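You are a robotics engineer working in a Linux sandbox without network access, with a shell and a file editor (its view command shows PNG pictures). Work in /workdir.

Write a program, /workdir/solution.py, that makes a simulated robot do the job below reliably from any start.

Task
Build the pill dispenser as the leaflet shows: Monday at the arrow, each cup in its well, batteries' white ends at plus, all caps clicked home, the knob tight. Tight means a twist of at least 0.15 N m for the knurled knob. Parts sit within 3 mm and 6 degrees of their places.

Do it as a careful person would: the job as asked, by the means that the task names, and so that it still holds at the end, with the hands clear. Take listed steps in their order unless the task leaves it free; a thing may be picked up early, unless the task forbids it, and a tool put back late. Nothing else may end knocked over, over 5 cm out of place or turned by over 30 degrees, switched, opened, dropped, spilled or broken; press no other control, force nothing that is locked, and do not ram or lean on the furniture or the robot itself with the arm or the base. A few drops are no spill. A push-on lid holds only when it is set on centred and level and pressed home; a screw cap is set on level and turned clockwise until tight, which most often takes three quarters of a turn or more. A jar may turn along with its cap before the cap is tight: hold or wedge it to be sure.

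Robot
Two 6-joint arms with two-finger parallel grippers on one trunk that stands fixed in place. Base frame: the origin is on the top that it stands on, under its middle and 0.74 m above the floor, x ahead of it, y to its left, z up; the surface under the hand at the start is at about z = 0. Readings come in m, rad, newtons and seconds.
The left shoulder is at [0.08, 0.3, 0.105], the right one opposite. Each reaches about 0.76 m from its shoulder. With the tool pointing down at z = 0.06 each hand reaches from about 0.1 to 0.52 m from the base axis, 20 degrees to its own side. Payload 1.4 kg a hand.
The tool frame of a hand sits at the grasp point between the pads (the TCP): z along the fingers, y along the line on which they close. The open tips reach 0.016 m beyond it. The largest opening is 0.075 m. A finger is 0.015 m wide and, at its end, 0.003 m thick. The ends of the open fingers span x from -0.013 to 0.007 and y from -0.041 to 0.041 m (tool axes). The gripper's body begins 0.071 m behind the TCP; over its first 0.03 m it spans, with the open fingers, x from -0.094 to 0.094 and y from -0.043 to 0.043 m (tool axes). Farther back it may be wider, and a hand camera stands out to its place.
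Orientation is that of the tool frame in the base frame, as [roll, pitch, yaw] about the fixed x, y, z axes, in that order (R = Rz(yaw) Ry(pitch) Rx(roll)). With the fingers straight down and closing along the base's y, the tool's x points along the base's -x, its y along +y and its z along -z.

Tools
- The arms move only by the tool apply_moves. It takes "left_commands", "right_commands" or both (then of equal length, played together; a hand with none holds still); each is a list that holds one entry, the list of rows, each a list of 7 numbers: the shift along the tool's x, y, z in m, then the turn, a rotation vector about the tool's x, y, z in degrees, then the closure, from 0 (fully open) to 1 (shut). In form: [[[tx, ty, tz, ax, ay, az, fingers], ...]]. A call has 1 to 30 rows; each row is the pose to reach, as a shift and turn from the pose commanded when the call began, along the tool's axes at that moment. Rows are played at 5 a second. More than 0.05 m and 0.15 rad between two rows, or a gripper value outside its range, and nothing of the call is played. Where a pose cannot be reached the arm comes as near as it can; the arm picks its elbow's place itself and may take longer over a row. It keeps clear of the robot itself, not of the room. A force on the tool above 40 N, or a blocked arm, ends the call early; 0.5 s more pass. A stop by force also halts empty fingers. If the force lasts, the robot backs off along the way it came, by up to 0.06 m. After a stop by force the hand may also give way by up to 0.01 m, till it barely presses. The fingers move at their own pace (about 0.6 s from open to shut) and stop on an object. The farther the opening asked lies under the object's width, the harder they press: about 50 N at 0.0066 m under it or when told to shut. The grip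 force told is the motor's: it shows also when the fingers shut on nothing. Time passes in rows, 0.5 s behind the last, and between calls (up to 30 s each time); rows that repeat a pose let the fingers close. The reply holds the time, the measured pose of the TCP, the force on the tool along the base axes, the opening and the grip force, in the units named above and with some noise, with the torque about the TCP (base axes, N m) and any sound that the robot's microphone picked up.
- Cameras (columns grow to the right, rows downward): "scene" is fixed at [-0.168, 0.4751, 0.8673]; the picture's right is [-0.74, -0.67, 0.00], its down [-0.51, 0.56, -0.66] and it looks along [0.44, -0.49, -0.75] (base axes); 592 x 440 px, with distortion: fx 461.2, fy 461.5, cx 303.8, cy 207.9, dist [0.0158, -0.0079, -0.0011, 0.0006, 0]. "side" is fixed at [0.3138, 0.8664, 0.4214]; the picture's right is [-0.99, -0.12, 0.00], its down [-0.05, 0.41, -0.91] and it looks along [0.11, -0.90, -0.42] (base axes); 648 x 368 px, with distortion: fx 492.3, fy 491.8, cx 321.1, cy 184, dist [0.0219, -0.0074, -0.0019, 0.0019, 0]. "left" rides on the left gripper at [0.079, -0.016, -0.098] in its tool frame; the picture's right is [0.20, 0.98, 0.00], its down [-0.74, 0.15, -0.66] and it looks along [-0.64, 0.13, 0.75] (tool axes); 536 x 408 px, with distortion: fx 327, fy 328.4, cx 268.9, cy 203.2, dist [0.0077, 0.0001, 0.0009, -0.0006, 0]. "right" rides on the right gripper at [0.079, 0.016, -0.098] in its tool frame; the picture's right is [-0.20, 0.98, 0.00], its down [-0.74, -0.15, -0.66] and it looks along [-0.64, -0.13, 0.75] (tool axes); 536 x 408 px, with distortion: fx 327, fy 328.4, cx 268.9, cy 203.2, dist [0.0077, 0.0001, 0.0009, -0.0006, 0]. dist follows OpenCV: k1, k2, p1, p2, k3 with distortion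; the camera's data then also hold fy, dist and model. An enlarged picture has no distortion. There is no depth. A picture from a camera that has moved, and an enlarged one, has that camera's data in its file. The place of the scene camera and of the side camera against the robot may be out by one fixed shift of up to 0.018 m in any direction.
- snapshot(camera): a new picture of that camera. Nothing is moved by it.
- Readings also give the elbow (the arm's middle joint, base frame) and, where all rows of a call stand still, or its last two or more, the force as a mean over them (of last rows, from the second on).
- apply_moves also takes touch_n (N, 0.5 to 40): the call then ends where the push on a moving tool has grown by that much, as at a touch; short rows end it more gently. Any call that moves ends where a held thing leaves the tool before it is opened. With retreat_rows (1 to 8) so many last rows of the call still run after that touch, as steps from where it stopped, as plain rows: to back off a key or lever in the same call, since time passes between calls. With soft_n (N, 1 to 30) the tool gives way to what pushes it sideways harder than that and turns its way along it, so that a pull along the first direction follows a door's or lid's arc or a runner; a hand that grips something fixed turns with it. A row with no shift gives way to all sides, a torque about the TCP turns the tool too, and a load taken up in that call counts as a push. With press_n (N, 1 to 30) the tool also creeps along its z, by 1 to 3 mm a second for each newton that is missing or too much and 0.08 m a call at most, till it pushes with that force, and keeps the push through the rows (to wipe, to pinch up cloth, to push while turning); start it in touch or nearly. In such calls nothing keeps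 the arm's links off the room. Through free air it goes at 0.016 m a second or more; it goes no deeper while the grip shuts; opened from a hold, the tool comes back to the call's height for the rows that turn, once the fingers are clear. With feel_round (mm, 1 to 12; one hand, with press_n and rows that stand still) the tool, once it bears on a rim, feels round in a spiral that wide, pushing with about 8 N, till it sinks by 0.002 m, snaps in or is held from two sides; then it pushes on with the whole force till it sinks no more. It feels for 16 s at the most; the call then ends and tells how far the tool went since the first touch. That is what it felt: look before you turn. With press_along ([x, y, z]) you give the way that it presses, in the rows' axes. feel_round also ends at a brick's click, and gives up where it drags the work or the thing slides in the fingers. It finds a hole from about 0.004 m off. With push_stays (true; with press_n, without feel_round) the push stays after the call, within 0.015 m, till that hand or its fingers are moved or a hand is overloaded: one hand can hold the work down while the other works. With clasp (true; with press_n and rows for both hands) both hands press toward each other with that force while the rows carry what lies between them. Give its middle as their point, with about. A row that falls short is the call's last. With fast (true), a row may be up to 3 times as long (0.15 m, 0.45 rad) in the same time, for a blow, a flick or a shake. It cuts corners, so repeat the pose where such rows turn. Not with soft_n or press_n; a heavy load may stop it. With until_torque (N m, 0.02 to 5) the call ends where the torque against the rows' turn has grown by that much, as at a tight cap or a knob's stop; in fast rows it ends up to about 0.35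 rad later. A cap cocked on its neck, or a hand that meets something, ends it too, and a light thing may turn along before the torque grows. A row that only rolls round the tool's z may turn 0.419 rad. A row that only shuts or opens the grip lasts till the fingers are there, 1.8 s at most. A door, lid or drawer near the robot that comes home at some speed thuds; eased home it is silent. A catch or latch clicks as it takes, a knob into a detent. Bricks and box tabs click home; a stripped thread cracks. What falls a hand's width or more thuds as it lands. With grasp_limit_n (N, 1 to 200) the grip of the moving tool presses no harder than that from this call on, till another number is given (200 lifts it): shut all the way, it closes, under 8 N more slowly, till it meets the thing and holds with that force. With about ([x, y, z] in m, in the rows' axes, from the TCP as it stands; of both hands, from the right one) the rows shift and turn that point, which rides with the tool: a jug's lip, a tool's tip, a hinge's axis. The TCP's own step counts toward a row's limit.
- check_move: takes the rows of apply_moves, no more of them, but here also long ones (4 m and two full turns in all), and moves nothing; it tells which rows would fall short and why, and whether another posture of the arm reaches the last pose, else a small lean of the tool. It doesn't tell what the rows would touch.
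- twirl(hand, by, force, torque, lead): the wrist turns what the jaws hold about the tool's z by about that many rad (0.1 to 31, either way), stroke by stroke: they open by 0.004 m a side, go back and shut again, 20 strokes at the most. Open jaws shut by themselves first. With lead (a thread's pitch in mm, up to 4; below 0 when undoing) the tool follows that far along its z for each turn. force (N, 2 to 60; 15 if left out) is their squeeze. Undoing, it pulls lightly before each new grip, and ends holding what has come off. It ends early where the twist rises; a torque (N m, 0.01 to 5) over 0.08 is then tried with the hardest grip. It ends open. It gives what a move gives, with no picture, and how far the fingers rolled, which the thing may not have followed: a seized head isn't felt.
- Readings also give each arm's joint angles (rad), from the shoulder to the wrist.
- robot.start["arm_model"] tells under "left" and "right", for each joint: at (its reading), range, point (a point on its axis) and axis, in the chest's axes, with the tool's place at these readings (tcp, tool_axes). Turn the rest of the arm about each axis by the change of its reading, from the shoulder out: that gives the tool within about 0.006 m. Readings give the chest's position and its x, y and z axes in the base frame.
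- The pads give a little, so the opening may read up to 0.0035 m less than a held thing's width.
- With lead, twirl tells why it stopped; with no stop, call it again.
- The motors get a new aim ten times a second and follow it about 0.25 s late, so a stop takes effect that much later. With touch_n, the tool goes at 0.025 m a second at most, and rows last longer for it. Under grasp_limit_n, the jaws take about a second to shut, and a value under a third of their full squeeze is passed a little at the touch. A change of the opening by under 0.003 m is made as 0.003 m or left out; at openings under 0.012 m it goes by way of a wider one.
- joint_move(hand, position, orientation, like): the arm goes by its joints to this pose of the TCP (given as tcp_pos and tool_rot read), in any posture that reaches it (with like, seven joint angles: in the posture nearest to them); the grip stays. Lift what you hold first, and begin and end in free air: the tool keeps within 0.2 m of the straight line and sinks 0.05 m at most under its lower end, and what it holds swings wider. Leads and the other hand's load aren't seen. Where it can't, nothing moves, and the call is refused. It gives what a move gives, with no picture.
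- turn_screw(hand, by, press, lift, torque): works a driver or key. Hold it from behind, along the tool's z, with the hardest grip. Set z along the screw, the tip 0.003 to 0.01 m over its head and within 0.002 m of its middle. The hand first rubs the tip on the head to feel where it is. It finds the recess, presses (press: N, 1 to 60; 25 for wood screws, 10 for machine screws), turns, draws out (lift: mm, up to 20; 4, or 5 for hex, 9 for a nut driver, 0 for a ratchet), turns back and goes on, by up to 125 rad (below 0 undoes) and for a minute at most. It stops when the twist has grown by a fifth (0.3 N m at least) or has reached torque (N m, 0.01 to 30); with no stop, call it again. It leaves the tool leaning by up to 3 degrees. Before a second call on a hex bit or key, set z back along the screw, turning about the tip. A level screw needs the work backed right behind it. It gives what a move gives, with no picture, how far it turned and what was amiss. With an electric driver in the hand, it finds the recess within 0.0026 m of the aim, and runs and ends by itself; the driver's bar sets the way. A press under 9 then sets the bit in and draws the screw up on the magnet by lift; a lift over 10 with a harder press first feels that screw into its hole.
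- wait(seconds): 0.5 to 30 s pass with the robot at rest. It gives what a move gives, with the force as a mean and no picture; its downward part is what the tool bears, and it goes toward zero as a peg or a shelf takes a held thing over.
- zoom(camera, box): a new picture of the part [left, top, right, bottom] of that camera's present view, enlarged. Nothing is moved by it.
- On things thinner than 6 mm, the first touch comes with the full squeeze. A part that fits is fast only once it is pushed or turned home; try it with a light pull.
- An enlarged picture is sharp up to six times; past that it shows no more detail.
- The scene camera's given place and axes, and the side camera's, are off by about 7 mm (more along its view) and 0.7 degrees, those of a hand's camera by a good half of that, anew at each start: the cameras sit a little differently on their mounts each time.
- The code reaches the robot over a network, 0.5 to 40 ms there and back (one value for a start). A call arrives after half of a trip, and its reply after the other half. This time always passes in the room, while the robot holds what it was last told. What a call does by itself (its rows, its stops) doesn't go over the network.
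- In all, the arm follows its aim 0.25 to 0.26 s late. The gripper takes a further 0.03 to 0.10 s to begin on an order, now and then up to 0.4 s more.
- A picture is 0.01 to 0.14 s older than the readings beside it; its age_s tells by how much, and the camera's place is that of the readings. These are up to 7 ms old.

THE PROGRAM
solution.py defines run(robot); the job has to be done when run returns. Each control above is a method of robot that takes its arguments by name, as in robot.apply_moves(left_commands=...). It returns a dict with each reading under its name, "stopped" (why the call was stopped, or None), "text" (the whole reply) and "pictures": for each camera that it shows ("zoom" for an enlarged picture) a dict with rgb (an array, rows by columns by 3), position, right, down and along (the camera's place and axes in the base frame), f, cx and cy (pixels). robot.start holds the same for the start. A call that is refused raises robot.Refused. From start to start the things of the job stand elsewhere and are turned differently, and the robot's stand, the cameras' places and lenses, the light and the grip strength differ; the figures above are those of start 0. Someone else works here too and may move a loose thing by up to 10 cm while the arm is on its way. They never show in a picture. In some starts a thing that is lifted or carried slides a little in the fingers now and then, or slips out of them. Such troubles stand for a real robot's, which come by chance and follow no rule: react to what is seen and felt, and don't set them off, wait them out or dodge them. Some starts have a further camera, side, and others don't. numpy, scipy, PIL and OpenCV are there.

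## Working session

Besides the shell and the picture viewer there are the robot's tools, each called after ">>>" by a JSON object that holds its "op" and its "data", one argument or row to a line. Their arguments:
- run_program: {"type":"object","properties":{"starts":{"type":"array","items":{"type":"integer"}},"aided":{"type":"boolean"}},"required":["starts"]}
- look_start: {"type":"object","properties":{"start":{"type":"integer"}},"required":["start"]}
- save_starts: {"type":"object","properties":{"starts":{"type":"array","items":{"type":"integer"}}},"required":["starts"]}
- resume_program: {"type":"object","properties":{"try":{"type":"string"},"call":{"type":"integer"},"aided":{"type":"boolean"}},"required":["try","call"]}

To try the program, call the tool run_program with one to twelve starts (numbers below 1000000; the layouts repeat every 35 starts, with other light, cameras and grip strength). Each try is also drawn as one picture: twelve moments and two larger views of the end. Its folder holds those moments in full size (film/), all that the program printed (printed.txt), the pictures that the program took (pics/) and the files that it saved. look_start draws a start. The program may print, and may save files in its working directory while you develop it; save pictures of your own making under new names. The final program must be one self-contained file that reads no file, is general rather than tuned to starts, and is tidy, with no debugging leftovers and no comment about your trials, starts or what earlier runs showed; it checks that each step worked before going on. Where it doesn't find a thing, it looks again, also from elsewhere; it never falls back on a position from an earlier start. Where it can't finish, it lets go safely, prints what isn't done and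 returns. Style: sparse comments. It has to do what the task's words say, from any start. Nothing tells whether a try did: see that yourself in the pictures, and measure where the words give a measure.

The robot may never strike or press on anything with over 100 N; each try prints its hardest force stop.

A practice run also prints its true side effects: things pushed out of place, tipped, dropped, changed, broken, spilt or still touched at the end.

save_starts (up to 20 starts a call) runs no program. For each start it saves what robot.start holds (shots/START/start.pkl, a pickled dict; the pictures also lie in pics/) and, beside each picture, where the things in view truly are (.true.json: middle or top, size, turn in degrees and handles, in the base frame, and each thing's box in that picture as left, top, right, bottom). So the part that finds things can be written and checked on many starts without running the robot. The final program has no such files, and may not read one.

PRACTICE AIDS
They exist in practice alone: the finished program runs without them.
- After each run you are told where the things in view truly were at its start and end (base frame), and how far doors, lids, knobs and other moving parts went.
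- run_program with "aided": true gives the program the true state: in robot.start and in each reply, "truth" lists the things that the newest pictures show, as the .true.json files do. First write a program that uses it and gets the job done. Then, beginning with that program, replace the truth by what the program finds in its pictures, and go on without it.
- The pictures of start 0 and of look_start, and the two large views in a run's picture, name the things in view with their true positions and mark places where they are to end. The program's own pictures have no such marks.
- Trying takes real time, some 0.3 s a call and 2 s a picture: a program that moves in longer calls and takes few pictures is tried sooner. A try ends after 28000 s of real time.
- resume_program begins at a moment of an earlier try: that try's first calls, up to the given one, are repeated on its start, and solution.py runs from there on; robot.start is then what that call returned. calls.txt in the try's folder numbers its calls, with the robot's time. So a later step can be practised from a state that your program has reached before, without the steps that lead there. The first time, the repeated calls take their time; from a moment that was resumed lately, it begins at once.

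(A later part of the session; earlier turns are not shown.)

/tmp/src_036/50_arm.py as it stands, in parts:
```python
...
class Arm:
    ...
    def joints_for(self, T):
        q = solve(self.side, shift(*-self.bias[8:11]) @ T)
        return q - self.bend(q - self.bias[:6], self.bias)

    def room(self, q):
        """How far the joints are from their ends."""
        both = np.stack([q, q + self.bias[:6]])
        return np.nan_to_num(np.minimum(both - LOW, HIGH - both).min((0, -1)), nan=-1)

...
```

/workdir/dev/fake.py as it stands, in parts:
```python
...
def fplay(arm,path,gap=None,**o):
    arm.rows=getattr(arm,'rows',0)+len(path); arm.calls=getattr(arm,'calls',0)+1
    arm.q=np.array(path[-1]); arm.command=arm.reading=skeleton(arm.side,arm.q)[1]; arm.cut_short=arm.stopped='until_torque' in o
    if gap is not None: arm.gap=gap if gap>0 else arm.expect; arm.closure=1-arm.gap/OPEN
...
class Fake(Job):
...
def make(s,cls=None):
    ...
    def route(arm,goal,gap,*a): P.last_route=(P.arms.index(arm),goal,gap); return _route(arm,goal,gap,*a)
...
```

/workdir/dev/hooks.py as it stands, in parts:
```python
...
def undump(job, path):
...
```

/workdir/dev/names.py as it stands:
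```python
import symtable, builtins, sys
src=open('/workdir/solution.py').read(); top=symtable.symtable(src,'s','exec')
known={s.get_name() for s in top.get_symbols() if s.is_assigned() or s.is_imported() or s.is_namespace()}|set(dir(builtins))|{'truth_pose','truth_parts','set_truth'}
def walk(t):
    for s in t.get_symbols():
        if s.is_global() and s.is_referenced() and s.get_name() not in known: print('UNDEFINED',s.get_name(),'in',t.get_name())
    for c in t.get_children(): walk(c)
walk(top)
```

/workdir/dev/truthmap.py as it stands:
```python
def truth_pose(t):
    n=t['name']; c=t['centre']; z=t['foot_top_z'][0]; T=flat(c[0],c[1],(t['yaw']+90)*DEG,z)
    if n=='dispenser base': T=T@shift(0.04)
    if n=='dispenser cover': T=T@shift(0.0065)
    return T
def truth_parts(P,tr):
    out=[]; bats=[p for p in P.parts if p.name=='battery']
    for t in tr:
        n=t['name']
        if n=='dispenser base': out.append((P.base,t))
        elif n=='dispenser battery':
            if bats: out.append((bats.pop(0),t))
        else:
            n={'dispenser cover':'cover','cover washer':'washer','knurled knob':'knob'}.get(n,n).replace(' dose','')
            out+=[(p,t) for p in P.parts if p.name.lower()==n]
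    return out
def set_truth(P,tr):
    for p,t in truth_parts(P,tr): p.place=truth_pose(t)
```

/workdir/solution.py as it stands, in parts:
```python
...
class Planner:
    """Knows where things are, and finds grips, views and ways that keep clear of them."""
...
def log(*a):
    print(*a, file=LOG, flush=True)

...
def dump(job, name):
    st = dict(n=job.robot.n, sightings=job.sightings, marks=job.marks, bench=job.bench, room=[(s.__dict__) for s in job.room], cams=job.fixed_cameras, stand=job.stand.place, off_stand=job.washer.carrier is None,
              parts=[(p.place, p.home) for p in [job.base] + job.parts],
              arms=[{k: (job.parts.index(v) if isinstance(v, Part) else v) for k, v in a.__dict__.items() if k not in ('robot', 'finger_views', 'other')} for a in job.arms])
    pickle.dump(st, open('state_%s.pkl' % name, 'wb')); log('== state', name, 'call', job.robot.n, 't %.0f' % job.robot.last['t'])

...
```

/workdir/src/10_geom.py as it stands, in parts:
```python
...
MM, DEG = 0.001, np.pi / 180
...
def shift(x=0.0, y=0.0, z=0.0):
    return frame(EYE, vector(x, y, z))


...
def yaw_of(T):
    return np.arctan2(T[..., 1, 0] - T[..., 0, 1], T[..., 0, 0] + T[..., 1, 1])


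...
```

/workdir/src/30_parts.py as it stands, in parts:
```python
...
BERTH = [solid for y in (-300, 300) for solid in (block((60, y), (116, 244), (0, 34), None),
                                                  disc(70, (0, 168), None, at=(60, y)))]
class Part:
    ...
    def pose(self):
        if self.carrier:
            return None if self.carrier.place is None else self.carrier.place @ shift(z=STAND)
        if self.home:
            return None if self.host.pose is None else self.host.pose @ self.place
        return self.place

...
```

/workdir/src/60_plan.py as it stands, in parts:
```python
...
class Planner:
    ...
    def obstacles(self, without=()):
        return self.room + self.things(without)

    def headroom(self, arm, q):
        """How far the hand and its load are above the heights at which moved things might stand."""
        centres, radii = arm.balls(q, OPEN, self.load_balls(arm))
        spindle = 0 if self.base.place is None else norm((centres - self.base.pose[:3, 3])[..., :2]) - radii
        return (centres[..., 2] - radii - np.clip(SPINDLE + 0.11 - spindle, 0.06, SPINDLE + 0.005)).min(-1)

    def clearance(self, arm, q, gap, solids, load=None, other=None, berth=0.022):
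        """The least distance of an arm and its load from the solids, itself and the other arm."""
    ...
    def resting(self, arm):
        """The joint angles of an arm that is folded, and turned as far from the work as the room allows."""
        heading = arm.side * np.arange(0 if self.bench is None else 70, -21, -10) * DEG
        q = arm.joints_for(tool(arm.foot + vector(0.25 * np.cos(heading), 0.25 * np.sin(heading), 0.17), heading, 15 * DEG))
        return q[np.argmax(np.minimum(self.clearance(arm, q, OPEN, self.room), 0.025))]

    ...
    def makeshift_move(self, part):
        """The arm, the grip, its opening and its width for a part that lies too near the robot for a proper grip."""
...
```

```bash
cd /workdir; ls runs/038_start114 | grep -v "^fit_" | head -30; tail -22 runs/038_start114/calls.txt | cut -c1-250; cat dev/hooks.py; cat dev/x9.py
```

```text
calls.txt
film
film.png
fits.pkl
log.txt
pics
printed.txt
solution.py
state_0.pkl
state_1.pkl
state_2.pkl
state_survey.pkl
399 350.8 s apply_moves
400 351.7 s apply_moves
401 351.7 s check_move
402 353.4 s apply_moves
403 356.6 s check_move
404 356.6 s check_move
405 363.1 s apply_moves
406 363.1 s check_move
407 363.2 s check_move
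408 363.2 s check_move
409 369.1 s apply_moves
410 369.1 s zoom
411 369.2 s check_move
412 370.0 s apply_moves
413 370.0 s check_move
414 370.9 s apply_moves
415 370.9 s check_move
416 371.6 s apply_moves
417 371.6 s check_move
418 372.4 s apply_moves
419 372.4 s check_move
420 373.7 s apply_moves


# ================= DEV HOOKS
import pickle, time, os, sys, traceback
np.set_printoptions(precision=2, suppress=True, linewidth=200)


class Spy:
    def __init__(s, robot):
        s.robot, s.start, s.Refused, s.n, s.truth, s.last, s.texts = robot, robot.start, robot.Refused, 0, robot.start.get('truth', []), robot.start, []
    def __getattr__(s, name):
        f = getattr(s.robot, name)
        def call(**k):
            s.n += 1
            r = f(**k)
            if r.get('truth') and r.get('pictures'): s.truth = r['truth']
            if 't' in r: s.last = r
            extra = [l for l in r['text'].split('\n') if not any(l.startswith(p) for p in ('t:', 'stops so far', 'left_', 'right_', 'chest', 'pictur', 'Pictur')) and 'joints allow' not in l]
            if name not in ('zoom', 'snapshot') and (name != 'check_move' or 'fall short' in r['text']) and any(e.strip() for e in extra): log('   [%d %s] %s' % (s.n, name, ' | '.join(e for e in extra if e.strip())[:400]))
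            return r
        return call

LOG = open('log.txt', 'w')
def log(*a):
    print(*a, file=LOG, flush=True)

def true_of(job, part):
    c = [truth_pose(t) for p, t in truth_parts(job, job.robot.truth) if p.name == part.name]
    held = [a for a in job.arms if a.load is part]
    at = held[0].pose @ held[0].grip if held else part.pose
    return min(c, key=lambda T: norm(T[:3, 3] - at[:3, 3])) if c else None

def fmt(step): return '[%5.1f %5.1f %5.1f | %4.1f %4.1f %5.1f]' % (*(step[:3] / MM), *(step[3:] / DEG))

def draw(view, fits):
    im = view.rgb[:, :, ::-1].copy()
    cs, _ = cv2.findContours(view.hidden, cv2.RETR_LIST, cv2.CHAIN_APPROX_SIMPLE); cv2.drawContours(im, cs, -1, (255, 128, 0), 1)
    for f in fits:
        for e in f.edges:
            if e.view is not view: continue
            for p, k in zip(view.pixel(apply(f.T, e.local)), e.misses(f.T, 1.5)[1]):
                cv2.circle(im, tuple(np.round(p * 16).astype(int)), 16, (0, 255, 0) if k > 0.4 else (255, 0, 255), -1, cv2.LINE_AA, 4)
    return im

def dump(job, name):
    st = dict(n=job.robot.n, sightings=job.sightings, marks=job.marks, bench=job.bench, room=[(s.__dict__) for s in job.room], cams=job.fixed_cameras, stand=job.stand.place, off_stand=job.washer.carrier is None,
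              parts=[(p.place, p.home) for p in [job.base] + job.parts],
              arms=[{k: (job.parts.index(v) if isinstance(v, Part) else v) for k, v in a.__dict__.items() if k not in ('robot', 'finger_views', 'other')} for a in job.arms])
    pickle.dump(st, open('state_%s.pkl' % name, 'wb')); log('== state', name, 'call', job.robot.n, 't %.0f' % job.robot.last['t'])

def undump(job, path):
    st = pickle.load(open(path, 'rb')); job.bench = st['bench']; job.sightings, job.marks = st['sightings'], st['marks']; job.robot.n = st['n']
    job.fixed_cameras = st.get('cams', {'scene': (592, 440)}); job.room = []; job.stand.place = st['stand']
    for d in st['room']:
        s = Solid.__new__(Solid); s.__dict__.update(d); job.room.append(s)
    for p, (a, b) in zip([job.base] + job.parts, st['parts']): p.place, p.home = a, b
    if job.washer.home or st.get('off_stand'): job.washer.carrier = None
    for a, d in zip(job.arms, st['arms']):
        a.__dict__.update(d); a.load = None if a.load is None else job.parts[a.load]

def stub_survey(job):
    set_truth(job, job.robot.truth)
    v = View(job.robot.start['pictures']['scene'])
    job.bench = flat(0.53, slide(v, LEAFLET, [flat(0.53, job.base.pose[1, 3])], 0.1)[0][1][1, 3])

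def note_trouble(self, e, **k): log('!!', repr(e), '>'.join(x.name for x in traceback.extract_tb(e.__traceback__) if x.name != 'g'), 'call', self.robot.n)
wrap_method(Job, 'recover', before=note_trouble)
_follow = Arm.follow
def follow(arm, poses, **k):
    _follow(arm, poses, **k)
    if 'until_torque' in k: log('  stroke', arm.robot.n, len(poses), fmt(between(poses[-1], arm.pose)), (arm.aim - arm.q)[5] / DEG, arm.robot.last[arm.hand + '_torque'], arm.cut_short)
Arm.follow = follow
_persist = Job.persist
def persist(job, step, *parts):
    if RESUME and step == job.survey:
        undump(job, RESUME); [a.take(job.robot.start) for a in job.arms]; return
    if parts and job.parts.index(parts[0]) not in WHICH: return
    r = _persist(job, step, *parts)
    if r: note_trouble(job, r); log('GAVE UP')
    elif step == job.survey: report(job); dump(job, 'survey')
    elif parts: log('  done', true_rel(job, parts[0])); dump(job, str(job.parts.index(parts[0])) + 't' * (step == job.tighten))
    return r
Job.persist = persist
_run = run
def run(robot):
    try: _run(Spy(robot))
    except Exception: log(traceback.format_exc()); print('CRASH')
    log('END real %.0f cpu %.0f' % (time.time() - T0, time.process_time()))
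RESUME = None; WHICH = range(16)

def report(job):
    log('bench', job.bench[:2, 3] / MM, yaw_of(job.bench) / DEG, len(job.marks))
    tr = truth_parts(job, job.robot.start.get('truth', []))
    for p in [job.base] + job.parts:
        c = [truth_pose(t) for q, t in tr if q.name == p.name]
        log('  ', p.name, None if p.pose is None else fmt(min((between(T, p.pose) for T in c), key=lambda d: norm(d[:3]))) if c else p.pose[:2, 3])
```

```bash
cd /workdir; cat dev/trace.py | head -150; cat dev/t26.py; sed -n 1,60p dev/fake.py
```

```text
T0 = time.time(); FITS = []
def force(job, arm): return np.array(job.robot.last[arm.hand + '_force'])
def wrap_method(cls, name, after=None, before=None):
    f = getattr(cls, name)
    def g(self, *a, **k):
        if before: before(self, *a, **k)
        r = f(self, *a, **k)
        if after: after(self, r, *a, **k)
        return r
    setattr(cls, name, g)

def snap(job, views, fit, tag):
    for v, k in zip(views, 'abcdefgh'): cv2.imwrite('fit_%03d%s_%s.jpg' % (job.robot.n, k, tag.replace(' ', '')), draw(v, [fit]))

def true_step(job, part):
    a, b = true_of(job, part), true_of(job, part.host)
    return None if a is None or b is None else inv(b) @ a

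def true_rel(job, part):
    a, b = true_of(job, part), true_of(job, part.host)
    return '' if a is None or b is None else 'TRUE ' + fmt(between(part.seat, inv(b) @ a))

def pack(v): return dict(pic={**v.picture, 'rgb': cv2.imencode('.jpg', v.rgb, [cv2.IMWRITE_JPEG_QUALITY, 96])[1]}, T=v.T, hand=v.hand, hidden=np.packbits(v.hidden))
def record(job, kind, arm, views, part, args, fit):
    with open('fits.pkl', 'ab') as f:
        pickle.dump(dict(kind=kind, n=job.robot.n, views=[pack(v) for v in views], part=([job.base] + job.parts).index(part) if part in [job.base] + job.parts else part.name, args=args, T=fit.T, score=fit.score, bench=job.bench, stand=job.stand.place, off_stand=job.washer.carrier is None, rel=None if part.host is None and arm.load is None else true_step(job, arm.load or part),
                         places=[(p.place, p.home) for p in [job.base] + job.parts], load=None if arm.load is None else job.parts.index(arm.load), grip=arm.grip), f)

def t_refit(job, fit, arm, views, part, guess, *a):
    log('  %d refit %s %.2f n %d' % (job.robot.n, part.name, fit.score, fit.count), fmt(between(guess, fit.T))); snap(job, views, fit, part.name)
    record(job, 'refit', arm, views, part, (guess,) + a, fit)
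def t_grip(job, fit, arm, view, mm, *a):
    log('  %d grip%s %.2f n %d' % (job.robot.n, ' loose' * (mm > 1), fit.score, fit.count), fmt(between(arm.grip, inv(view.hand) @ fit.T)), 'gap %.1f' % (arm.gap / MM)); snap(job, [view], fit, 'held' + 'loose' * (mm > 1))
    if mm < 1: record(job, 'grip', arm, [view], arm.load, (mm,) + a, fit)
wrap_method(Watcher, 'refit', t_refit); wrap_method(Watcher, 'refit_grip', t_grip)
wrap_method(Planner, 'next_move', lambda job, r, part: log('##', part.name, r[0].hand, 'tilt %.0f' % (TILTS[r[0].choice[2]] / DEG), 'shunned', len(r[0].shunned), 'final', r[2], 'call', job.robot.n, 't %.0f real %.0f cpu %.0f' % (job.robot.last['t'], time.time() - T0, time.process_time())))
wrap_method(Handler, 'grasp', lambda job, r, arm, part, m=None: log('  took: gap %.1f' % (arm.gap / MM), 'grip vs plan', fmt(between(inv(m[0] if m else grasps(part)[arm.choice[1:]]), arm.grip))))
wrap_method(Planner, 'makeshift_move', lambda job, r, part: log('## makeshift', part.name, r[0].hand, fmt(between(tool((0, 0, 0), yaw_of(r[1] @ frame(FLIP))), r[1])), 'yaw %.0f' % (yaw_of(r[1] @ frame(FLIP)) / DEG), r[2:], 'shunned', len(r[0].shunned), 'call', job.robot.n))
wrap_method(Handler, 'put_down', lambda job, r, arm, pose: log('  put down at', pose[:2, 3], 'call', job.robot.n))
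wrap_method(Job, 'stays', lambda job, r, *a: log('  stays', r))
wrap_method(Searcher, 'find', lambda job, r, part: log('  found', part.name, part.place[:2, 3], 'call', job.robot.n))
wrap_method(Job, 'sight_seat', lambda job, r, arm, *a: log('    seen rel', fmt(between(np.eye(4), inv(r) @ arm.pose @ arm.grip)), true_rel(job, arm.load)))
wrap_method(Handler, 'lower', lambda job, r, arm, T, h, free=False: log('  %d lower %s' % (job.robot.n, r), 'to %.1f' % (h[-1] / MM), fmt(between(T, arm.pose)), force(job, arm)))
_push = Arm.push
def push(arm, F):
    p = arm.pose; _push(arm, F); log('  push', F, fmt(between(p, arm.pose)))
Arm.push = push
_catch = Arm.catch_up
def catch_up(arm, before):
    c, u = arm.command, arm.unsure; _catch(arm, before); d = between(c, arm.command)
    if u > 0.11 or norm(d[:3]) > 0.4 * MM: log('  catch up', arm.hand, '%.2f' % u, fmt(d / u))
Arm.catch_up = catch_up
def t_turn(job, fit, arm, view, T):
    log('  %d turn_cover %.2f' % (job.robot.n, fit.score), fmt(between(T, fit.T)), true_rel(job, job.cover))
wrap_method(Watcher, 'turn_cover', t_turn)
wrap_method(Job, 'is_keyed', lambda job, r: log('  is_keyed', r))
wrap_method(Watcher, 'shows_bore', lambda job, r, *a: log('  bore', r))
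wrap_method(Planner, 'swing_move', lambda job, r, part: log('## swing', r[0].hand, 'yaw %.0f' % (yaw_of(part.pose @ r[1][6] @ frame(FLIP)) / DEG), 'call', job.robot.n))
exec(open('/workdir/dev/fake.py').read().split("if __name__")[0])
Fake.shows_bore=lambda s,*a: s.knob.overturned
for s in range(35):
    P=make(s)
    for p in P.parts[:14]: p.place,p.home,p.carrier=p.seat,True,None
    for a in P.arms: fplay(a,[P.resting(a)])
    out=[]; t0=time.time()
    for where in ('own','r1','r2'):
        if where!='own':
            sp=P.free_spots(P.knob); P.knob.place=flat(*sp[np.random.randint(len(sp))][:2])
        P.knob.overturned=True; P.downs=0
        try: P.fetch(P.knob); out.append('ok %d'%P.downs)
        except Trouble as e: out.append(str(e)+' %s'%P.knob.place[:2,3].round(2))
        for a in P.arms: a.load=None; a.shunned=[]; fplay(a,[P.resting(a)])
    print(s,out,'%.0f'%(time.time()-t0),flush=True)
"""Kinematic stand-in: checks grips, views and routes on all layouts."""
exec(open('/workdir/dev/lib.py').read())
exec(open('/workdir/dev/truthmap.py').read())
BEN=pickle.load(open('/workdir/dev/benches.pkl','rb'))
class R:
    class Refused(Exception): pass
class FFit:
    def __init__(s,T): s.T,s.score,s.count=T,0.9,100
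    def seen(s,v): return 0.9
class FView: pass
def fplay(arm,path,gap=None,**o):
    arm.rows=getattr(arm,'rows',0)+len(path); arm.calls=getattr(arm,'calls',0)+1
    arm.q=np.array(path[-1]); arm.command=arm.reading=skeleton(arm.side,arm.q)[1]; arm.cut_short=arm.stopped='until_torque' in o
    if gap is not None: arm.gap=gap if gap>0 else arm.expect; arm.closure=1-arm.gap/OPEN
def fview(arm,points=None):
    v=FView(); v.hand=arm.pose; v.picture=None; v.q=arm.q; return v
_src=open('/workdir/dev/t10.py').read(); exec(_src[_src.index('def prep'):_src.index('bd=')]+_src[_src.index('def cyl'):_src.index('K=list')])
PF={'px': 21.0, 'py': 95.4, 'ph': 37.2, 'pm': 20.9, 'r1': 31.5, 'h1': 97.9, 'm1': 12.1, 'sr': 41.9, 'sz': 109.3, 'sl': 0.01, 'sm': 30.7, 'um': 38.2, 'tr': 72.2, 'th': 82.4, 'tm': -11.9, 'pr': 2.4, 'cx': 77.9, 'cy': 16.3, 'cz': -109.2, 'cr': 21.3, 'dx': -33.6, 'dz': -75.0, 'dr': -218.5, 'palm': 7.7, 'bx': -25.6, 'wr': -89.8}
def frefusals(arm,path,gap=None):
    arm.checks=getattr(arm,'checks',0)+1; n=len(path)
    return list(np.flatnonzero(~(model(PF,prep(np.full(n,arm.side),np.asarray(path),np.full(n,gap or OPEN*(1-arm.closure))))>float(os.environ.get('SAFE',3)))))
Arm.refusals=frefusals
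Arm.play=fplay; Arm.view=fview; Arm.find_fingers=lambda a,p:None; Arm.view_of=lambda a,p:fview(a); Arm.push=lambda a,f:setattr(a,'clicks',a.clicks+1)
class Fake(Job):
    def refit(s,arm,views,part,guess,*a): return FFit(guess)
    def shut(s,arm,part,width,*a): arm.gap=width-MM
    def is_seated(s,*a): return True
    def take_anyhow(s,part): s.anyhow=getattr(s,'anyhow',[])+[part.name[:7]+('*' if s.holder(part) else '')]; Job.take_anyhow(s,part)
    def put_down(s,arm,pose): s.downs=getattr(s,'downs',0)+1; Job.put_down(s,arm,pose)
    def locate(s,part): pass
    def inspect(s,part): s.look_at(part)
    def note_trouble(s,e): pass
    def refit_grip(s,arm,views,*a): return FFit(arm.pose@arm.grip)
    def relocate(s,arm,view,part,reach): return FFit(part.pose)
    def note(s,*a): return True
    def without_arms(s,v): return v
    def height_over(s,*a): return 0
def make(s,cls=None):
    r=R(); r.start=start_of(s); P=(cls or Fake)(r); set_truth(P,truth_of(s))
    for a in P.arms: a.lag=a.lag*0
    P.bench=flat(0.473 if s in(15,18) else 0.523,np.round((BEN[s]+0.01)/0.05)*0.05-0.01); P.room=MOUNTINGS+placed(BENCH,P.bench)
    for p in P.parts:
        if p.place is None:
            c=[flat(x,P.bench[1,3]+y) for x,y in((0.5,0.42),(0.42,0.42),(0.4,0.35),(0.3,0.3))] if p.name=='knob' else [flat(0.45,P.bench[1,3]-0.17,0,0.012)]
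            p.place=max(c,key=lambda T:distance_to(P.obstacles(),T[None,:3,3],0.06)[0])
    P.stand.place=levelled(P.washer.place)
    return P
if __name__=='__main__':
  import traceback
  for s in map(int,sys.argv[1:]) if len(sys.argv)>1 else range(35):
    P=make(s); out=[]; t0=time.time()
    def attempt(name,f):
        try: f()
        except Trouble as e:
            tb=[x.name for x in traceback.extract_tb(sys.exc_info()[2])][2:]
            out.append('%s: %s %s'%(name,e,'>'.join(tb)))
            pickle.dump((s,[(a.q,a.gap,None if a.load is None else P.parts.index(a.load),a.grip) for a in P.arms],[(p.place,p.home) for p in P.parts],getattr(P,'last_route',None)),open('/tmp/fail_%d_%s.pkl'%(s,name.replace(' ','')),'wb'))
            for a in P.arms:
                a.load=None; fplay(a,[P.resting(a)])
    _route=P.route
```

```bash
cd /workdir; cat dev/lib.py; cat dev/build.sh; cat src/30_parts.py | sed -n 1,200p
```

```text
import sys,os; sys.path.insert(0,'/workdir/dev')
import pickle,glob,json,time
for f in sorted(glob.glob('/workdir/src/*.py')): exec(compile(open(f).read(),f,'exec'))
np.set_printoptions(precision=3,suppress=True,linewidth=200)
from mont import mont
from util import load,rect
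def draw(view,fits,scale=1):
    im=cv2.resize(view.rgb[:,:,::-1],None,fx=scale,fy=scale,interpolation=cv2.INTER_CUBIC).copy()
    cs,_=cv2.findContours(cv2.resize(view.hidden,None,fx=scale,fy=scale,interpolation=cv2.INTER_NEAREST),cv2.RETR_LIST,cv2.CHAIN_APPROX_SIMPLE); cv2.drawContours(im,cs,-1,(255,128,0),1)
    for f in fits:
        for e in f.edges:
            if e.view is not view: continue
            w=e.misses(f.T,1.5)[1]
            for p,k in zip(view.pixel(apply(f.T,e.local)),w):
                cv2.circle(im,tuple(np.round(((p+0.5)*scale-0.5)*16).astype(int)),16,(0,255,0) if k>0.4 else (255,0,255),-1,cv2.LINE_AA,4)
    return im
FING=np.array([(x,y,z) for xs,ys,z in (((-9,5),(-0.5,4),17),((-30,11),(-0.5,12),-20),((-75,17),(-0.5,33),-62)) for x in xs for y in ys])*MM
def cover_fingers(view,hand,gap,pad=2.5*MM):
    for s in (-1,1):
        pts=(FING+[0,gap/2,0])*[1,s,1]
        for a,b in ((0,8),(4,12)):
            cv2.fillConvexPoly(view.hidden,cv2.convexHull(np.round(view.pixel(apply(hand,pts[a:b]))).astype(np.int32)),1)
    body=[(x*MM,y*MM,z*MM) for x in(-95,8) for y in(-70,70) for z in(-58,-75)]
    cv2.fillConvexPoly(view.hidden,cv2.convexHull(np.round(view.pixel(apply(hand,body))).astype(np.int32)),1)
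    k=int(pad*view.f/0.13)*2+1
    view.hidden=cv2.dilate(view.hidden,np.ones((k,k),np.uint8))
def dimfit(model,P,shots,free,prior=3.0,iters=4,spread=[.02]*3+[.06]*3,reach=6,verbose=True):
    """shots: dicts with views,guess,T"""
    P=dict(P); P0=dict(P)
    for it in range(iters):
        S=model(P); H=np.eye(len(free))/prior**2*1e-6*1e6; g=np.array([(P0[k]-P[k]) for k in free])/prior**2; sc=[]
        Sd=[model({**P,k:P[k]+1e-4}) for k in free]
        for sh in shots:
            sp=sh.get('spread',spread); ar=sh.get('around',())
            f=Fit(sh["views"],S,sh["guess"],np.diag(sp)**2,reach=reach,start=sh['T'],around=ar); sh['T']=f.T; sh['fit']=f; sc.append(f.score)
            if f.score<0.3: continue
            A=[];M=[];W=[]
            for e in f.edges:
                v=e.view; e.measure(5); miss,w,sl=e.misses(f.T,3.0 if it<iters-2 else 1.5)
                pts=apply(f.T,e.local); D=np.zeros((len(e),len(free)))
                for k in np.unique(e.owner):
                    so=S[k]; ST=f.T@so.T; dist=v.depth(ST[:3,3]+ST[:3,2]*so.z.mean()); spc=6*dist/v.f
                    r0=apply(ST,so.rims(apply(inv(ST),v.eye),spc)[1]); m=np.flatnonzero(e.owner==k)
                    near=np.argmin(((pts[m,None]-r0[None])**2).sum(2),1)
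                    for j,Sj in enumerate(Sd):
                        s2=Sj[k]
                        if np.array_equal(s2.T,so.T) and np.array_equal(s2.z,so.z) and s2.radius==so.radius and s2.bore==so.bore and s2.fillet==so.fillet and np.array_equal(s2.outline,so.outline): continue
                        ST2=f.T@s2.T; r1=apply(ST2,s2.rims(apply(inv(ST2),v.eye),spc)[1])
                        if len(r1)==len(r0): D[m,j]=((r1-r0)[near]*sl[m,:3]).sum(1)/1e-4
                A.append(np.c_[sl,D]);M.append(miss);W.append(w)
            A,M,W=map(np.concatenate,(A,M,W)); N=(A.T*W/5)@A; b=(A.T*W/5)@M
            pr=np.diag(np.asarray(sp,float)**-2); N[:6,:6]+=pr; b[:6]+=pr@between(f.T,sh['guess'])
            K=N[6:,:6]@np.linalg.inv(N[:6,:6]); H+=N[6:,6:]-K@N[:6,6:]; g+=b[6:]-K@b[:6]
        d=np.linalg.solve(H,g)
        for k,x in zip(free,d): P[k]+=x*(1.5 if it<iters-2 else 1)
        if verbose: print(it,'score %.3f min %.2f'%(np.mean(sc),np.min(sc)),'maxstep %.2f'%np.abs(d).max(),flush=True)
    sd=np.sqrt(np.diag(np.linalg.inv(H)))
    print(', '.join('%s=%.2f'%(k,P[k])+('(%.1f)'%s if s>0.15 else '') for k,s in zip(free,sd)))
    return P
def mount_of(pic,T,gap):
    v=View(pic); v.T=inv(T)@v.T; S=finger_model(gap)
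    C=np.diag([.003]*3+[.005]*3)**2; f=Fit([v],S,np.eye(4),C,reach=24); f=Fit([v],S,np.eye(4),C,reach=8,start=f.T)
    return f.T
def shots_of(word,runs=(19,17)):
    out=[]
    for run in runs:
        D=pickle.load(open(f'/workdir/runs/007_start{run}/log.pkl','rb'))
        for l in D['log']:
            if word in l['thing']['name']:
                vs=[View(p) for p in l['pics']]
                for v in vs: cover_fingers(v,l['T'],0.075,6*MM)
                t=l['thing']; out.append(dict(views=vs,thing=t,run=run,h=l['h'],hand=l['T']))
    return out
def truth_of(s):
    out={}
    for cam in ('scene','side','left','right'):
        tr=json.load(open(f'/workdir/shots/{s}/pics/000_{cam}.true.json'))
        tr=tr if isinstance(tr,list) else tr.get('things',tr)
        for t in tr: out[(t['name'],tuple(t['centre']))]=t
    return list(out.values())
def start_of(s): return pickle.load(open(f'/workdir/shots/{s}/start.pkl','rb'))
def unpack(d):
    v=View({**d['pic'],'rgb':cv2.imdecode(d['pic']['rgb'],1)},d['T']); v.hand=d['hand']; v.hidden=np.unpackbits(d['hidden'])[:v.hidden.size].reshape(v.hidden.shape); return v
def wire(view,solids,im=None,col=(0,255,255)):
    im=view.rgb[:,:,::-1].copy() if im is None else im
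    for s in solids:
        c=apply(s.T,s.corners); n=len(c)//2
        for i in range(n):
            for a,b in ((i,(i+1)%n),(n+i,n+(i+1)%n))+(((i,n+i),) if n<10 or i%4==0 else ()):
                p=np.linspace(c[a],c[b],40); p=p[view.depth(p)>0.03]
                if len(p)>1: cv2.polylines(im,[np.clip(view.pixel(p),-5000,5000).round().astype(np.int32)],False,col,1,cv2.LINE_AA)
    return im
#!/bin/bash
cd /workdir; (for f in src/*.py; do cat $f; done; for f in "$@"; do cat dev/$f.py; done) > solution.py; python -c "compile(open('/workdir/solution.py').read(),'s','exec')"
python /workdir/dev/names.py
# ---------------------------------------------------------------- the parts (mm, from the middle of each one's foot)

WOOD, WHITE, GREY, DARK, SOOT, BLACK = (170, 115, 62), (235, 232, 222), (78, 78, 80), (50, 46, 44), (35, 32, 30), (0, 0, 0)
RED, GREEN, BLUE, ORANGE = (220, 45, 38), (52, 110, 64), (40, 92, 113), (214, 89, 12)
SILVER, STEEL, STONE, PILLS = (205, 205, 200), (150, 140, 125), (145, 140, 133), (215, 200, 185)
DAYS = {'Monday': (225, 56, 38), 'Tuesday': (228, 133, 35), 'Wednesday': (205, 168, 22), 'Thursday': (75, 180, 65),
        'Friday': (45, 156, 144), 'Saturday': (40, 68, 150), 'Sunday': (150, 70, 163)}
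WELLS = {day: rz(2 * np.pi * k / 7)[:2, 0] * -56.1 for k, day in enumerate(DAYS)}
DECK = 28
STAND = 12 * MM


def base_model():
    top = lambda height: (DECK, DECK + height)
    solids = [disc(92, (0, DECK), WHITE, fillet=3, edges='s'),
              box((-172, 0), (-77.8, 77.8), (0, DECK), WHITE, fillet=3, edges='s'),
              box((-161, -111), (9.6, 62.4), top(2.1), DARK, edges='sf'),
              box((-165.4, -148.6), (-64.9, -15.1), top(0.2), (180, 188, 140)),
              Solid(top(0.2), RED, [(-106.5, -9), (-117.9, 1.7), (-117.9, -19.7)]),
              box((-125.7, -117.9), (-12.7, -5.3), top(0.2), RED),
              disc(10.3, top(6.1), GREY, at=(-122, -50), edges='sf'),
              disc(2.7, top(12.9), WHITE, at=(-122, -50), fillet=2, edges='s'),
              disc(19.9, top(1.4), (120, 118, 115), edges='sf'),
              block((0, 0), (13.8, 13.8), top(19.2), GREY, edges='sf'),
              disc(4, (DECK, 85), (205, 195, 175), edges=''),
              disc(4, (85, 99.5), GREY, fillet=1, edges='se')]
    solids += [block((-136, y), (50, 2.5), top(14.5), GREY, edges='sf') for y in (8.4, 63.6)]
    solids += [block((-95.1, y), (11.7, 5.7), top(7.1), GREY, edges='sf') for y in (-13.8, 13.8)]
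    solids += [block((x, y), (2.8, 5.5), top(9.1), (110, 105, 102), edges='s')
               for x in (-159.6, -141.4, -130.6, -112.4) for y in (17, 55)]
    return solids


def wheel_model():
    solids = [disc(80, (0, 4.2), WHITE, edges='s'), disc(15.2, (4.2, 30), WHITE, edges='s'),
              block((0, 0), (14.8, 14.8), (29.9, 30.05), DARK, edges='sf')]
    return solids + [disc(18.7, (4.2, 13.2), DAYS[day], bore=16.6, at=at, edges='sf') for day, at in WELLS.items()]


def window_and_tab():
    solids = [box((-99.5, -86.5), (-9.5, 9.5), (0, 6.2), RED, edges='sf')]
    for s in (-19.65, 19.65):
        solids += [block((-55.8, s), (41.6, 2.3), (44.5, 48.3), WHITE, edges='s'),
                   block((-55.8 + s, 0), (2.3, 37), (44.5, 48.3), WHITE, edges='s')]
    return solids


def cover_model():
    return [disc(87, (41.3, 44.8), SILVER, bore=85.3, fillet=0.6, edges='sf'),
            disc(87, (0, 3.7), SILVER, bore=85.3, fillet=0.6, edges='sf'),
            disc(14.7, (42, 58), WHITE, fillet=0.4, edges='sce'), disc(4.7, (57.9, 58.05), (120, 110, 100), edges='sf'),
            disc(86.5, (0, 44.5), None, edges=''), *window_and_tab()]


def finger_model(gap):
    """The faces of the fingers that the hand's camera sees, in the tool frame."""
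    solids, inner = [], gap / MM / 2
    back = ry(-2.6 * DEG) @ np.array([[0, 0, 1], [1, 0, 0], [0, 1, 0]])
    for s in (1, -1):
        solids.append(Solid(sorted((-s * inner, -s * (inner + 1))), BLACK, [(5.1, 16), (-5, 16), (-35.4, -25), (7.3, -25)],
                            R=rx(np.pi / 2), edges='sf'))
        for (z0, t0), (z1, t1) in (((0, 3.2), (-27.7, 7.2)), ((-27.7, 7.2), (-56, 17.7))):
            outline = [(s * inner, z0), (s * inner, z1), (s * (inner + t1), z1), (s * (inner + t0), z0)][::s]
            solids.append(Solid((-1, 0), BLACK, outline, at=(5.1, 0, 16), R=back, edges='sf'))
    return solids


UPTURNED_BORE = [disc(5.5, (18.6, 18.75), BLACK, edges='sfe')]  # the knob's, when it lies upside down
LEAFLET = [Solid((-213.4, 213.4), WHITE, [(0, 2.7), (190, 0), (156, 264)], R=rx(np.pi / 2), edges='sf')]
BENCH = LEAFLET + [box((195, 400), (-900, 1500), (0, 900), None), box((-520, 400), (-900, -550), (0, 900), None),
                   box((-180, 0), (503, 660), (0, 45), None), disc(58, (0, 40), None, at=(-270, 575)),
                   box((-350, 0), (645, 1500), (0, 70), None), box((-10, 400), (645, 1500), (0, 300), None)]
POLE = [disc(62, (0, 70), None, at=(-10, 0)), disc(32, (0, 900), None, at=(-10, 0))]
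FEET = [solid for y in (-300, 300) for solid in (block((60, y), (76, 204), (0, 4), None),
                                                 disc(48, (0, 145), None, at=(60, y)))]
MOUNTINGS = POLE + FEET
# Where the robot's own guard against touching itself may begin to hold the arms back
BERTH = [solid for y in (-300, 300) for solid in (block((60, y), (116, 244), (0, 34), None),
                                                  disc(70, (0, 168), None, at=(60, y)))]


class Part:
    """A thing of the job, with how it is gripped and where it belongs.

    width, tip, squeeze: the grip's width, the fingertips' height on the part and the grip's force.
    length: how long the sides are on which it is gripped.
    ways: the number of yaws that the grip may have (0: any); turns: the same for the part in its seat.
    seat: its place on its host; entry: how far above that it first meets the host;
    proud: how far above it the part may come to rest before it is pushed or screwed home.
    patch: the colour, radius and middle of a round patch by which it is spotted; mottle: how uneven that colour is.
    """

    def __init__(self, name, solids, patch, width=0.0, tip=0.0, squeeze=25.0, ways=0, turns=0, host=None, seat=(0, 0, 0),
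                 entry=0.0, proud=0.0, snaps=False, mottle=None, length=None):
        self.name, self.solids, self.host, self.snaps, self.mottle = name, solids, host, snaps, mottle
        self.patch = patch[0], patch[1] * MM, np.multiply(patch[2], MM)
        self.width, self.tip, self.squeeze, self.ways, self.turns = width * MM, tip * MM, squeeze, ways, turns
        self.length = (length or width) * MM
        self.seat, self.entry, self.proud = shift(*np.multiply(seat, MM)), entry * MM, proud * MM
        self.corners = np.concatenate([apply(solid.T, solid.corners) for solid in solids])
        self.radius, self.height = norm(self.corners[:, :2]).max(), self.corners[:, 2].max()
        self.balls = self.filling()
        self.place = None  # its pose on the table, or on its host once it is home
        self.home = self.overturned = False
        self.carrier = None  # the stand that it lies on

    @property
    def pose(self):
        if self.carrier:
            return None if self.carrier.place is None else self.carrier.place @ shift(z=STAND)
        if self.home:
            return None if self.host.pose is None else self.host.pose @ self.place
        return self.place

    def on(self, *parts):
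        """Whether it is one of these, or built onto one."""
        return self in parts or self.carrier in parts or self.home and self.host.on(*parts)

    def filling(self):
        """Balls (x, y, z, radius) that fill the part, for keeping it clear of things."""
        sides = ConvexHull(self.corners[:, :2]).equations
        r = min(max(self.height / 2, 5 * MM), 14 * MM)
        a = np.arange(-8, 9) * 1.3 * r
        balls = vector(*np.meshgrid(a, a, np.unique([r, max(self.height - r, r)])), r).reshape(-1, 4)
        return balls[(balls[:, :2] @ sides[:, :2].T + sides[:, 2]).max(1) < -0.3 * r]

    def hull(self, T, margin):
        return apply(T, np.concatenate([self.corners + step for step in np.r_[EYE, -EYE] * margin]))


def washer_stand():
    solids = [block((0, 0), (40, 40), (0, 4), SOOT, fillet=1, edges='sf'), disc(7.5, (4, 12), SOOT, edges='')]
    return Part('washer stand', solids, (DARK, 23, (0, 0, 4)), turns=4)


def leaflet_steps():
    """The base and the parts in the leaflet's order."""
    base = Part('base', base_model(), (WHITE, 100, (-30, 0, DECK)), turns=1)
    lying = dict(R=rx(np.pi / 2), at=(0, 0, 7), fillet=0.4, edges='sf')
    cell = [disc(7.2, (-25.1, 9), BLUE, **lying), disc(7.2, (9, 24.3), WHITE, **lying)]
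    lens = [disc(14.35, (0, 15), ORANGE, edges='sf'), Dome((15, 24.5), ORANGE, radius=14.3)]
    hatch = [block((0, 0), (57, 64.3), (0, 20.75), STONE, fillet=0.45, edges='sfc')]
    parts = [Part('battery', cell, (BLUE, 12, (0, 8, 8)), 14, 2, 30, ways=2, turns=1, host=base, seat=(x, 36, DECK + 2.1),
                  entry=12.4, proud=5, snaps=True, mottle=0.3, length=49) for x in (-121.5, -150.5)]
    wheel = Part('cup wheel', wheel_model(), (WHITE, 80, (0, 0, 6)), 30.4, 12, 30, turns=1, host=base,
                 seat=(0, 0, DECK + 1.4), entry=17.8)
    parts += [Part('alarm lens', lens, (ORANGE, 16, (0, 0, 12)), 29, 3.5, host=base, seat=(-122, -50, DECK), entry=7,
                   proud=1, snaps=True, mottle=0.24),
              Part('battery hatch', hatch, (STONE, 36, (0, 0, 14)), 56.4, 6, ways=2, turns=2, host=base,
                   seat=(-136, 36, DECK), entry=16, proud=3, snaps=True, length=64), wheel]
    for day in ('Wednesday', 'Tuesday', 'Monday', 'Sunday', 'Saturday', 'Friday', 'Thursday'):
        cup = [disc(15, (23, 32), DAYS[day], fillet=0.7, edges='sf'), disc(15, (0, 23), PILLS, fillet=3, edges='sf')]
        parts.append(Part(day + ' cup', cup, (DAYS[day], 16, (0, 0, 29)), 30, 16, 14, host=wheel, seat=(*WELLS[day], 4.2),
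                          entry=9, mottle=0.11 if day == 'Wednesday' else 0.38))
    cover = Part('cover', cover_model(), (WHITE, 16, (0, 0, 54)), 29.4, 46.5, 35, turns=1, host=base, seat=(0, 0, DECK),
                 entry=29.5)
    lid = [block((0, 0), (41.8, 41.8), (7.5, 9), GREEN, fillet=0.4, edges='sc'), block((0, 0), (36, 36), (0, 7.5), GREEN, edges=''),
           block((0, 0), (13.4, 13.4), (9, 23), GREEN, fillet=1, edges='s')]
    washer = [disc(12.72, (-0.2, 2), STEEL, bore=4.82, fillet=0.45, edges='sfce')]
    parts += [cover,
              Part('washer', washer, (STEEL, 13, (0, 0, 2)), 25.4, -5, host=base, seat=(0, 0, DECK + 58), entry=13.5, proud=7),
              Part('knob', [disc(16.35, (0, 18.7), GREEN, fillet=1, edges='sf')], (GREEN, 18, (0, 0, 12)), 34, 5, host=base,
                   seat=(0, 0, DECK + 60), entry=11.5, proud=7, mottle=0.28),
              Part('window lid', lid, (GREEN, 24, (0, 0, 10)), 13.4, 11, 30, ways=4, turns=4, host=cover,
                   seat=(-55.8, 0, 42.3), entry=6, proud=3, snaps=True, mottle=0.2)]
    return base, parts
```

View /workdir/runs/038_start114/film.png

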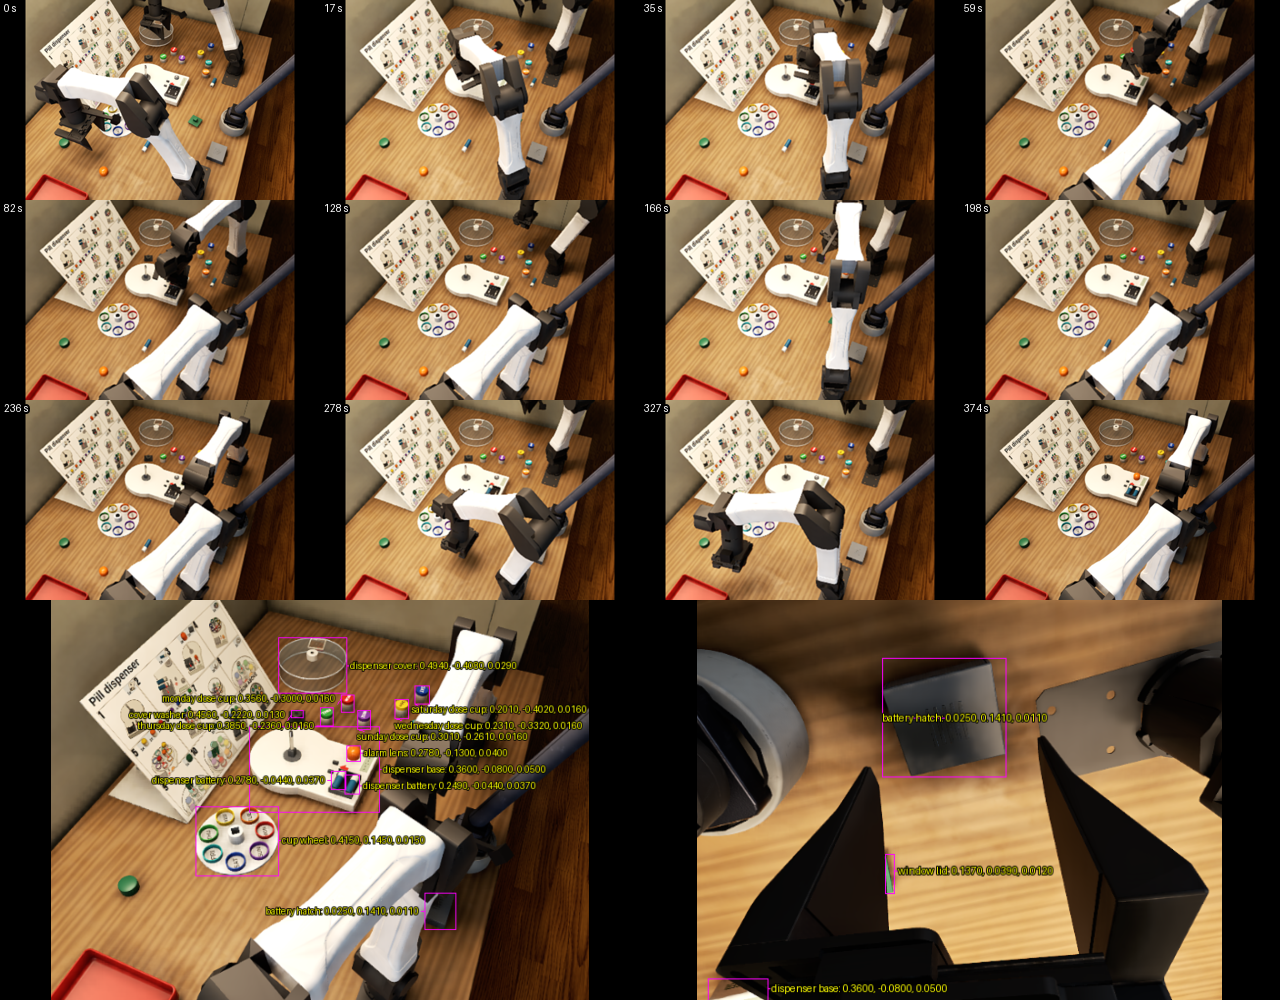

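```bash
cd /workdir; export OMP_NUM_THREADS=1 OPENBLAS_NUM_THREADS=1; ls runs/038_start114/pics | tail -5; cat > dev/t30.py <<'EOF'
exec(open('/workdir/dev/fake.py').read().split("if __name__")[0])
src=open('/workdir/dev/hooks.py').read(); exec(src[src.index('def undump'):src.index('def stub_survey')])
def load_state(path,layout):
    P=make(layout); undump(P,path); return P
if __name__=='__main__':
    P=load_state('/workdir/runs/038_start114/state_2.pkl',9)
    part=P.parts[3]; print(part.pose[:3,3], yaw_of(part.pose)/DEG)
    fs=sorted(glob.glob('/workdir/runs/038_start114/film/*.json')); print(fs[-6:])
    L,Rr=P.arms
    fplay(L,[P.resting(L)])
    arm,G,gap,w=P.makeshift_move(part); print(arm.hand,G,gap,w)
    for h in (0.03,0.045,0.06,0.075,0.09,0.1,0.12,0.14):
        q=arm.joints_for(shift(z=h)@part.pose@G); fplay(arm,[q],gap)
        c=P.clearance(arm,q,gap,P.obstacles()+BERTH); 
        t0=time.time()
        try: r=len(P.route(arm,P.resting(arm),gap))
        except NoWay as e: r=e
        print(h,q,c,P.headroom(arm,q),arm.room(q),r,time.time()-t0)
EOF
python dev/t30.py
```

```text
419_zoom.png
420_zoom.json
420_zoom.png
443_zoom.json
443_zoom.png
[ 0.0257  0.1458 -0.    ] 0.46270997950665327
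[]
right [[-0.9848  0.0208 -0.1724  0.0019]
 [ 0.      0.9928  0.1197 -0.0013]
 [ 0.1736  0.1179 -0.9777  0.0223]
 [ 0.      0.      0.      1.    ]] 0.075 0.064
0.03 [1.5038 0.5912 1.3828 1.0216 1.3891 1.5521] -0.00039452470676209356 -0.028941293737342975 0.4848817745897098 2 0.2905251979827881
0.045 [1.5038 0.5821 1.3371 1.0764 1.3891 1.5521] 0.0016554672764121717 -0.013941293737342965 0.4301255353812887 2 0.27126264572143555
0.06 [1.5038 0.5764 1.2864 1.1327 1.3891 1.5521] -0.002596912113232007 0.0010587062626570345 0.3737288748574601 2 0.07134032249450684
0.075 [1.5038 0.5743 1.2302 1.1911 1.3891 1.5521] -0.007334526693283189 0.016058706262657055 0.3154184718427595 1 0.018834829330444336
0.09 [1.5038 0.5763 1.1676 1.2517 1.3891 1.5521] -0.010025125501596344 0.031058706262657 0.2547952082006839 1 0.017644405364990234
0.1 [1.5038 0.5801 1.1218 1.2937 1.3891 1.5521] -0.010594301242713183 0.04105870626265702 0.21281332505962203 1 0.017215490341186523
0.12 [1.5038 0.5949 1.0181 1.3826 1.3891 1.5521] -0.01643849952859726 0.061058706262656914 0.1239170447842941 1 0.0168917179107666
0.14 [1.5038 0.6221 0.8924 1.4811 1.3891 1.5521] -0.025965472934983885 0.08105870626265704 0.025397021763833738 1 0.01689910888671875
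```

```bash
cd /workdir; cp solution.py /tmp/sol_038.py; cat > dev/cfg.py <<'EOF'

RESUME='/workdir/runs/038_start114/state_2.pkl'; WHICH=[3]
_route=Planner.route
def route(job,arm,goal,gap):
    try: return _route(job,arm,goal,gap)
    except NoWay:
        dump(job,'stuck'); log('STUCK',arm.hand,arm.q,arm.aim,goal,gap); raise KeyError
Planner.route=route
EOF
dev/build.sh truthmap hooks trace x9 cfg
```

```text
(no output)
```

>>> {"op": "resume_program", "data": {
  "try": "038_start114",
  "call": 402
}}

```text
start 114: the program ran to its end; ended at 374 s after 20 calls; force stops 0; side effects: none; picture: runs/039_start114/film.png
truly, at the start (base frame, m): dispenser base middle [0.36, -0.08, 0.05], turned -90.0 degrees; monday dose cup middle [0.356, -0.3, 0.016], turned 87.0 degrees; tuesday dose cup middle [0.172, -0.216, 0.016], turned 26.0 degrees; wednesday dose cup middle [0.231, -0.332, 0.016], turned -100.0 degrees; thursday dose cup middle [0.385, -0.236, 0.016], turned -119.0 degrees; friday dose cup middle [0.178, -0.279, 0.016], turned -142.0 degrees; saturday dose cup middle [0.201, -0.402, 0.016], turned 92.0 degrees; sunday dose cup middle [0.301, -0.261, 0.016], turned -84.0 degrees; cup wheel middle [0.415, 0.145, 0.015], turned -50.0 degrees; dispenser cover middle [0.494, -0.408, 0.029], turned 11.0 degrees; cover washer middle [0.456, -0.222, 0.013], turned -67.0 degrees; dispenser battery middle [0.127, -0.185, 0.007], turned 86.0 degrees; dispenser battery middle [0.265, 0.209, 0.007], turned 87.0 degrees; battery hatch middle [0.025, 0.141, 0.011], turned 89.0 degrees; alarm lens middle [0.355, 0.353, 0.012], turned -156.0 degrees; window lid middle [0.137, 0.039, 0.012], turned 168.0 degrees
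truly, at the end (base frame, m): dispenser base middle [0.36, -0.08, 0.05], turned -90.0 degrees; monday dose cup middle [0.356, -0.3, 0.016], turned 87.0 degrees; tuesday dose cup middle [0.172, -0.216, 0.016], turned 26.0 degrees; wednesday dose cup middle [0.231, -0.332, 0.016], turned -100.0 degrees; thursday dose cup middle [0.385, -0.236, 0.016], turned -119.0 degrees; friday dose cup middle [0.178, -0.279, 0.016], turned -142.0 degrees; saturday dose cup middle [0.201, -0.402, 0.016], turned 92.0 degrees; sunday dose cup middle [0.301, -0.261, 0.016], turned -84.0 degrees; cup wheel middle [0.415, 0.145, 0.015], turned -50.0 degrees; dispenser cover middle [0.494, -0.408, 0.029], turned 11.0 degrees; cover washer middle [0.456, -0.222, 0.013], turned -67.0 degrees; dispenser battery middle [0.278, -0.044, 0.037], turned -90.0 degrees; dispenser battery middle [0.249, -0.044, 0.037], turned -90.0 degrees; battery hatch middle [0.025, 0.141, 0.011], turned 89.0 degrees; alarm lens middle [0.278, -0.13, 0.04], turned 43.0 degrees; window lid middle [0.137, 0.039, 0.012], turned 168.0 degrees
CRASH
```

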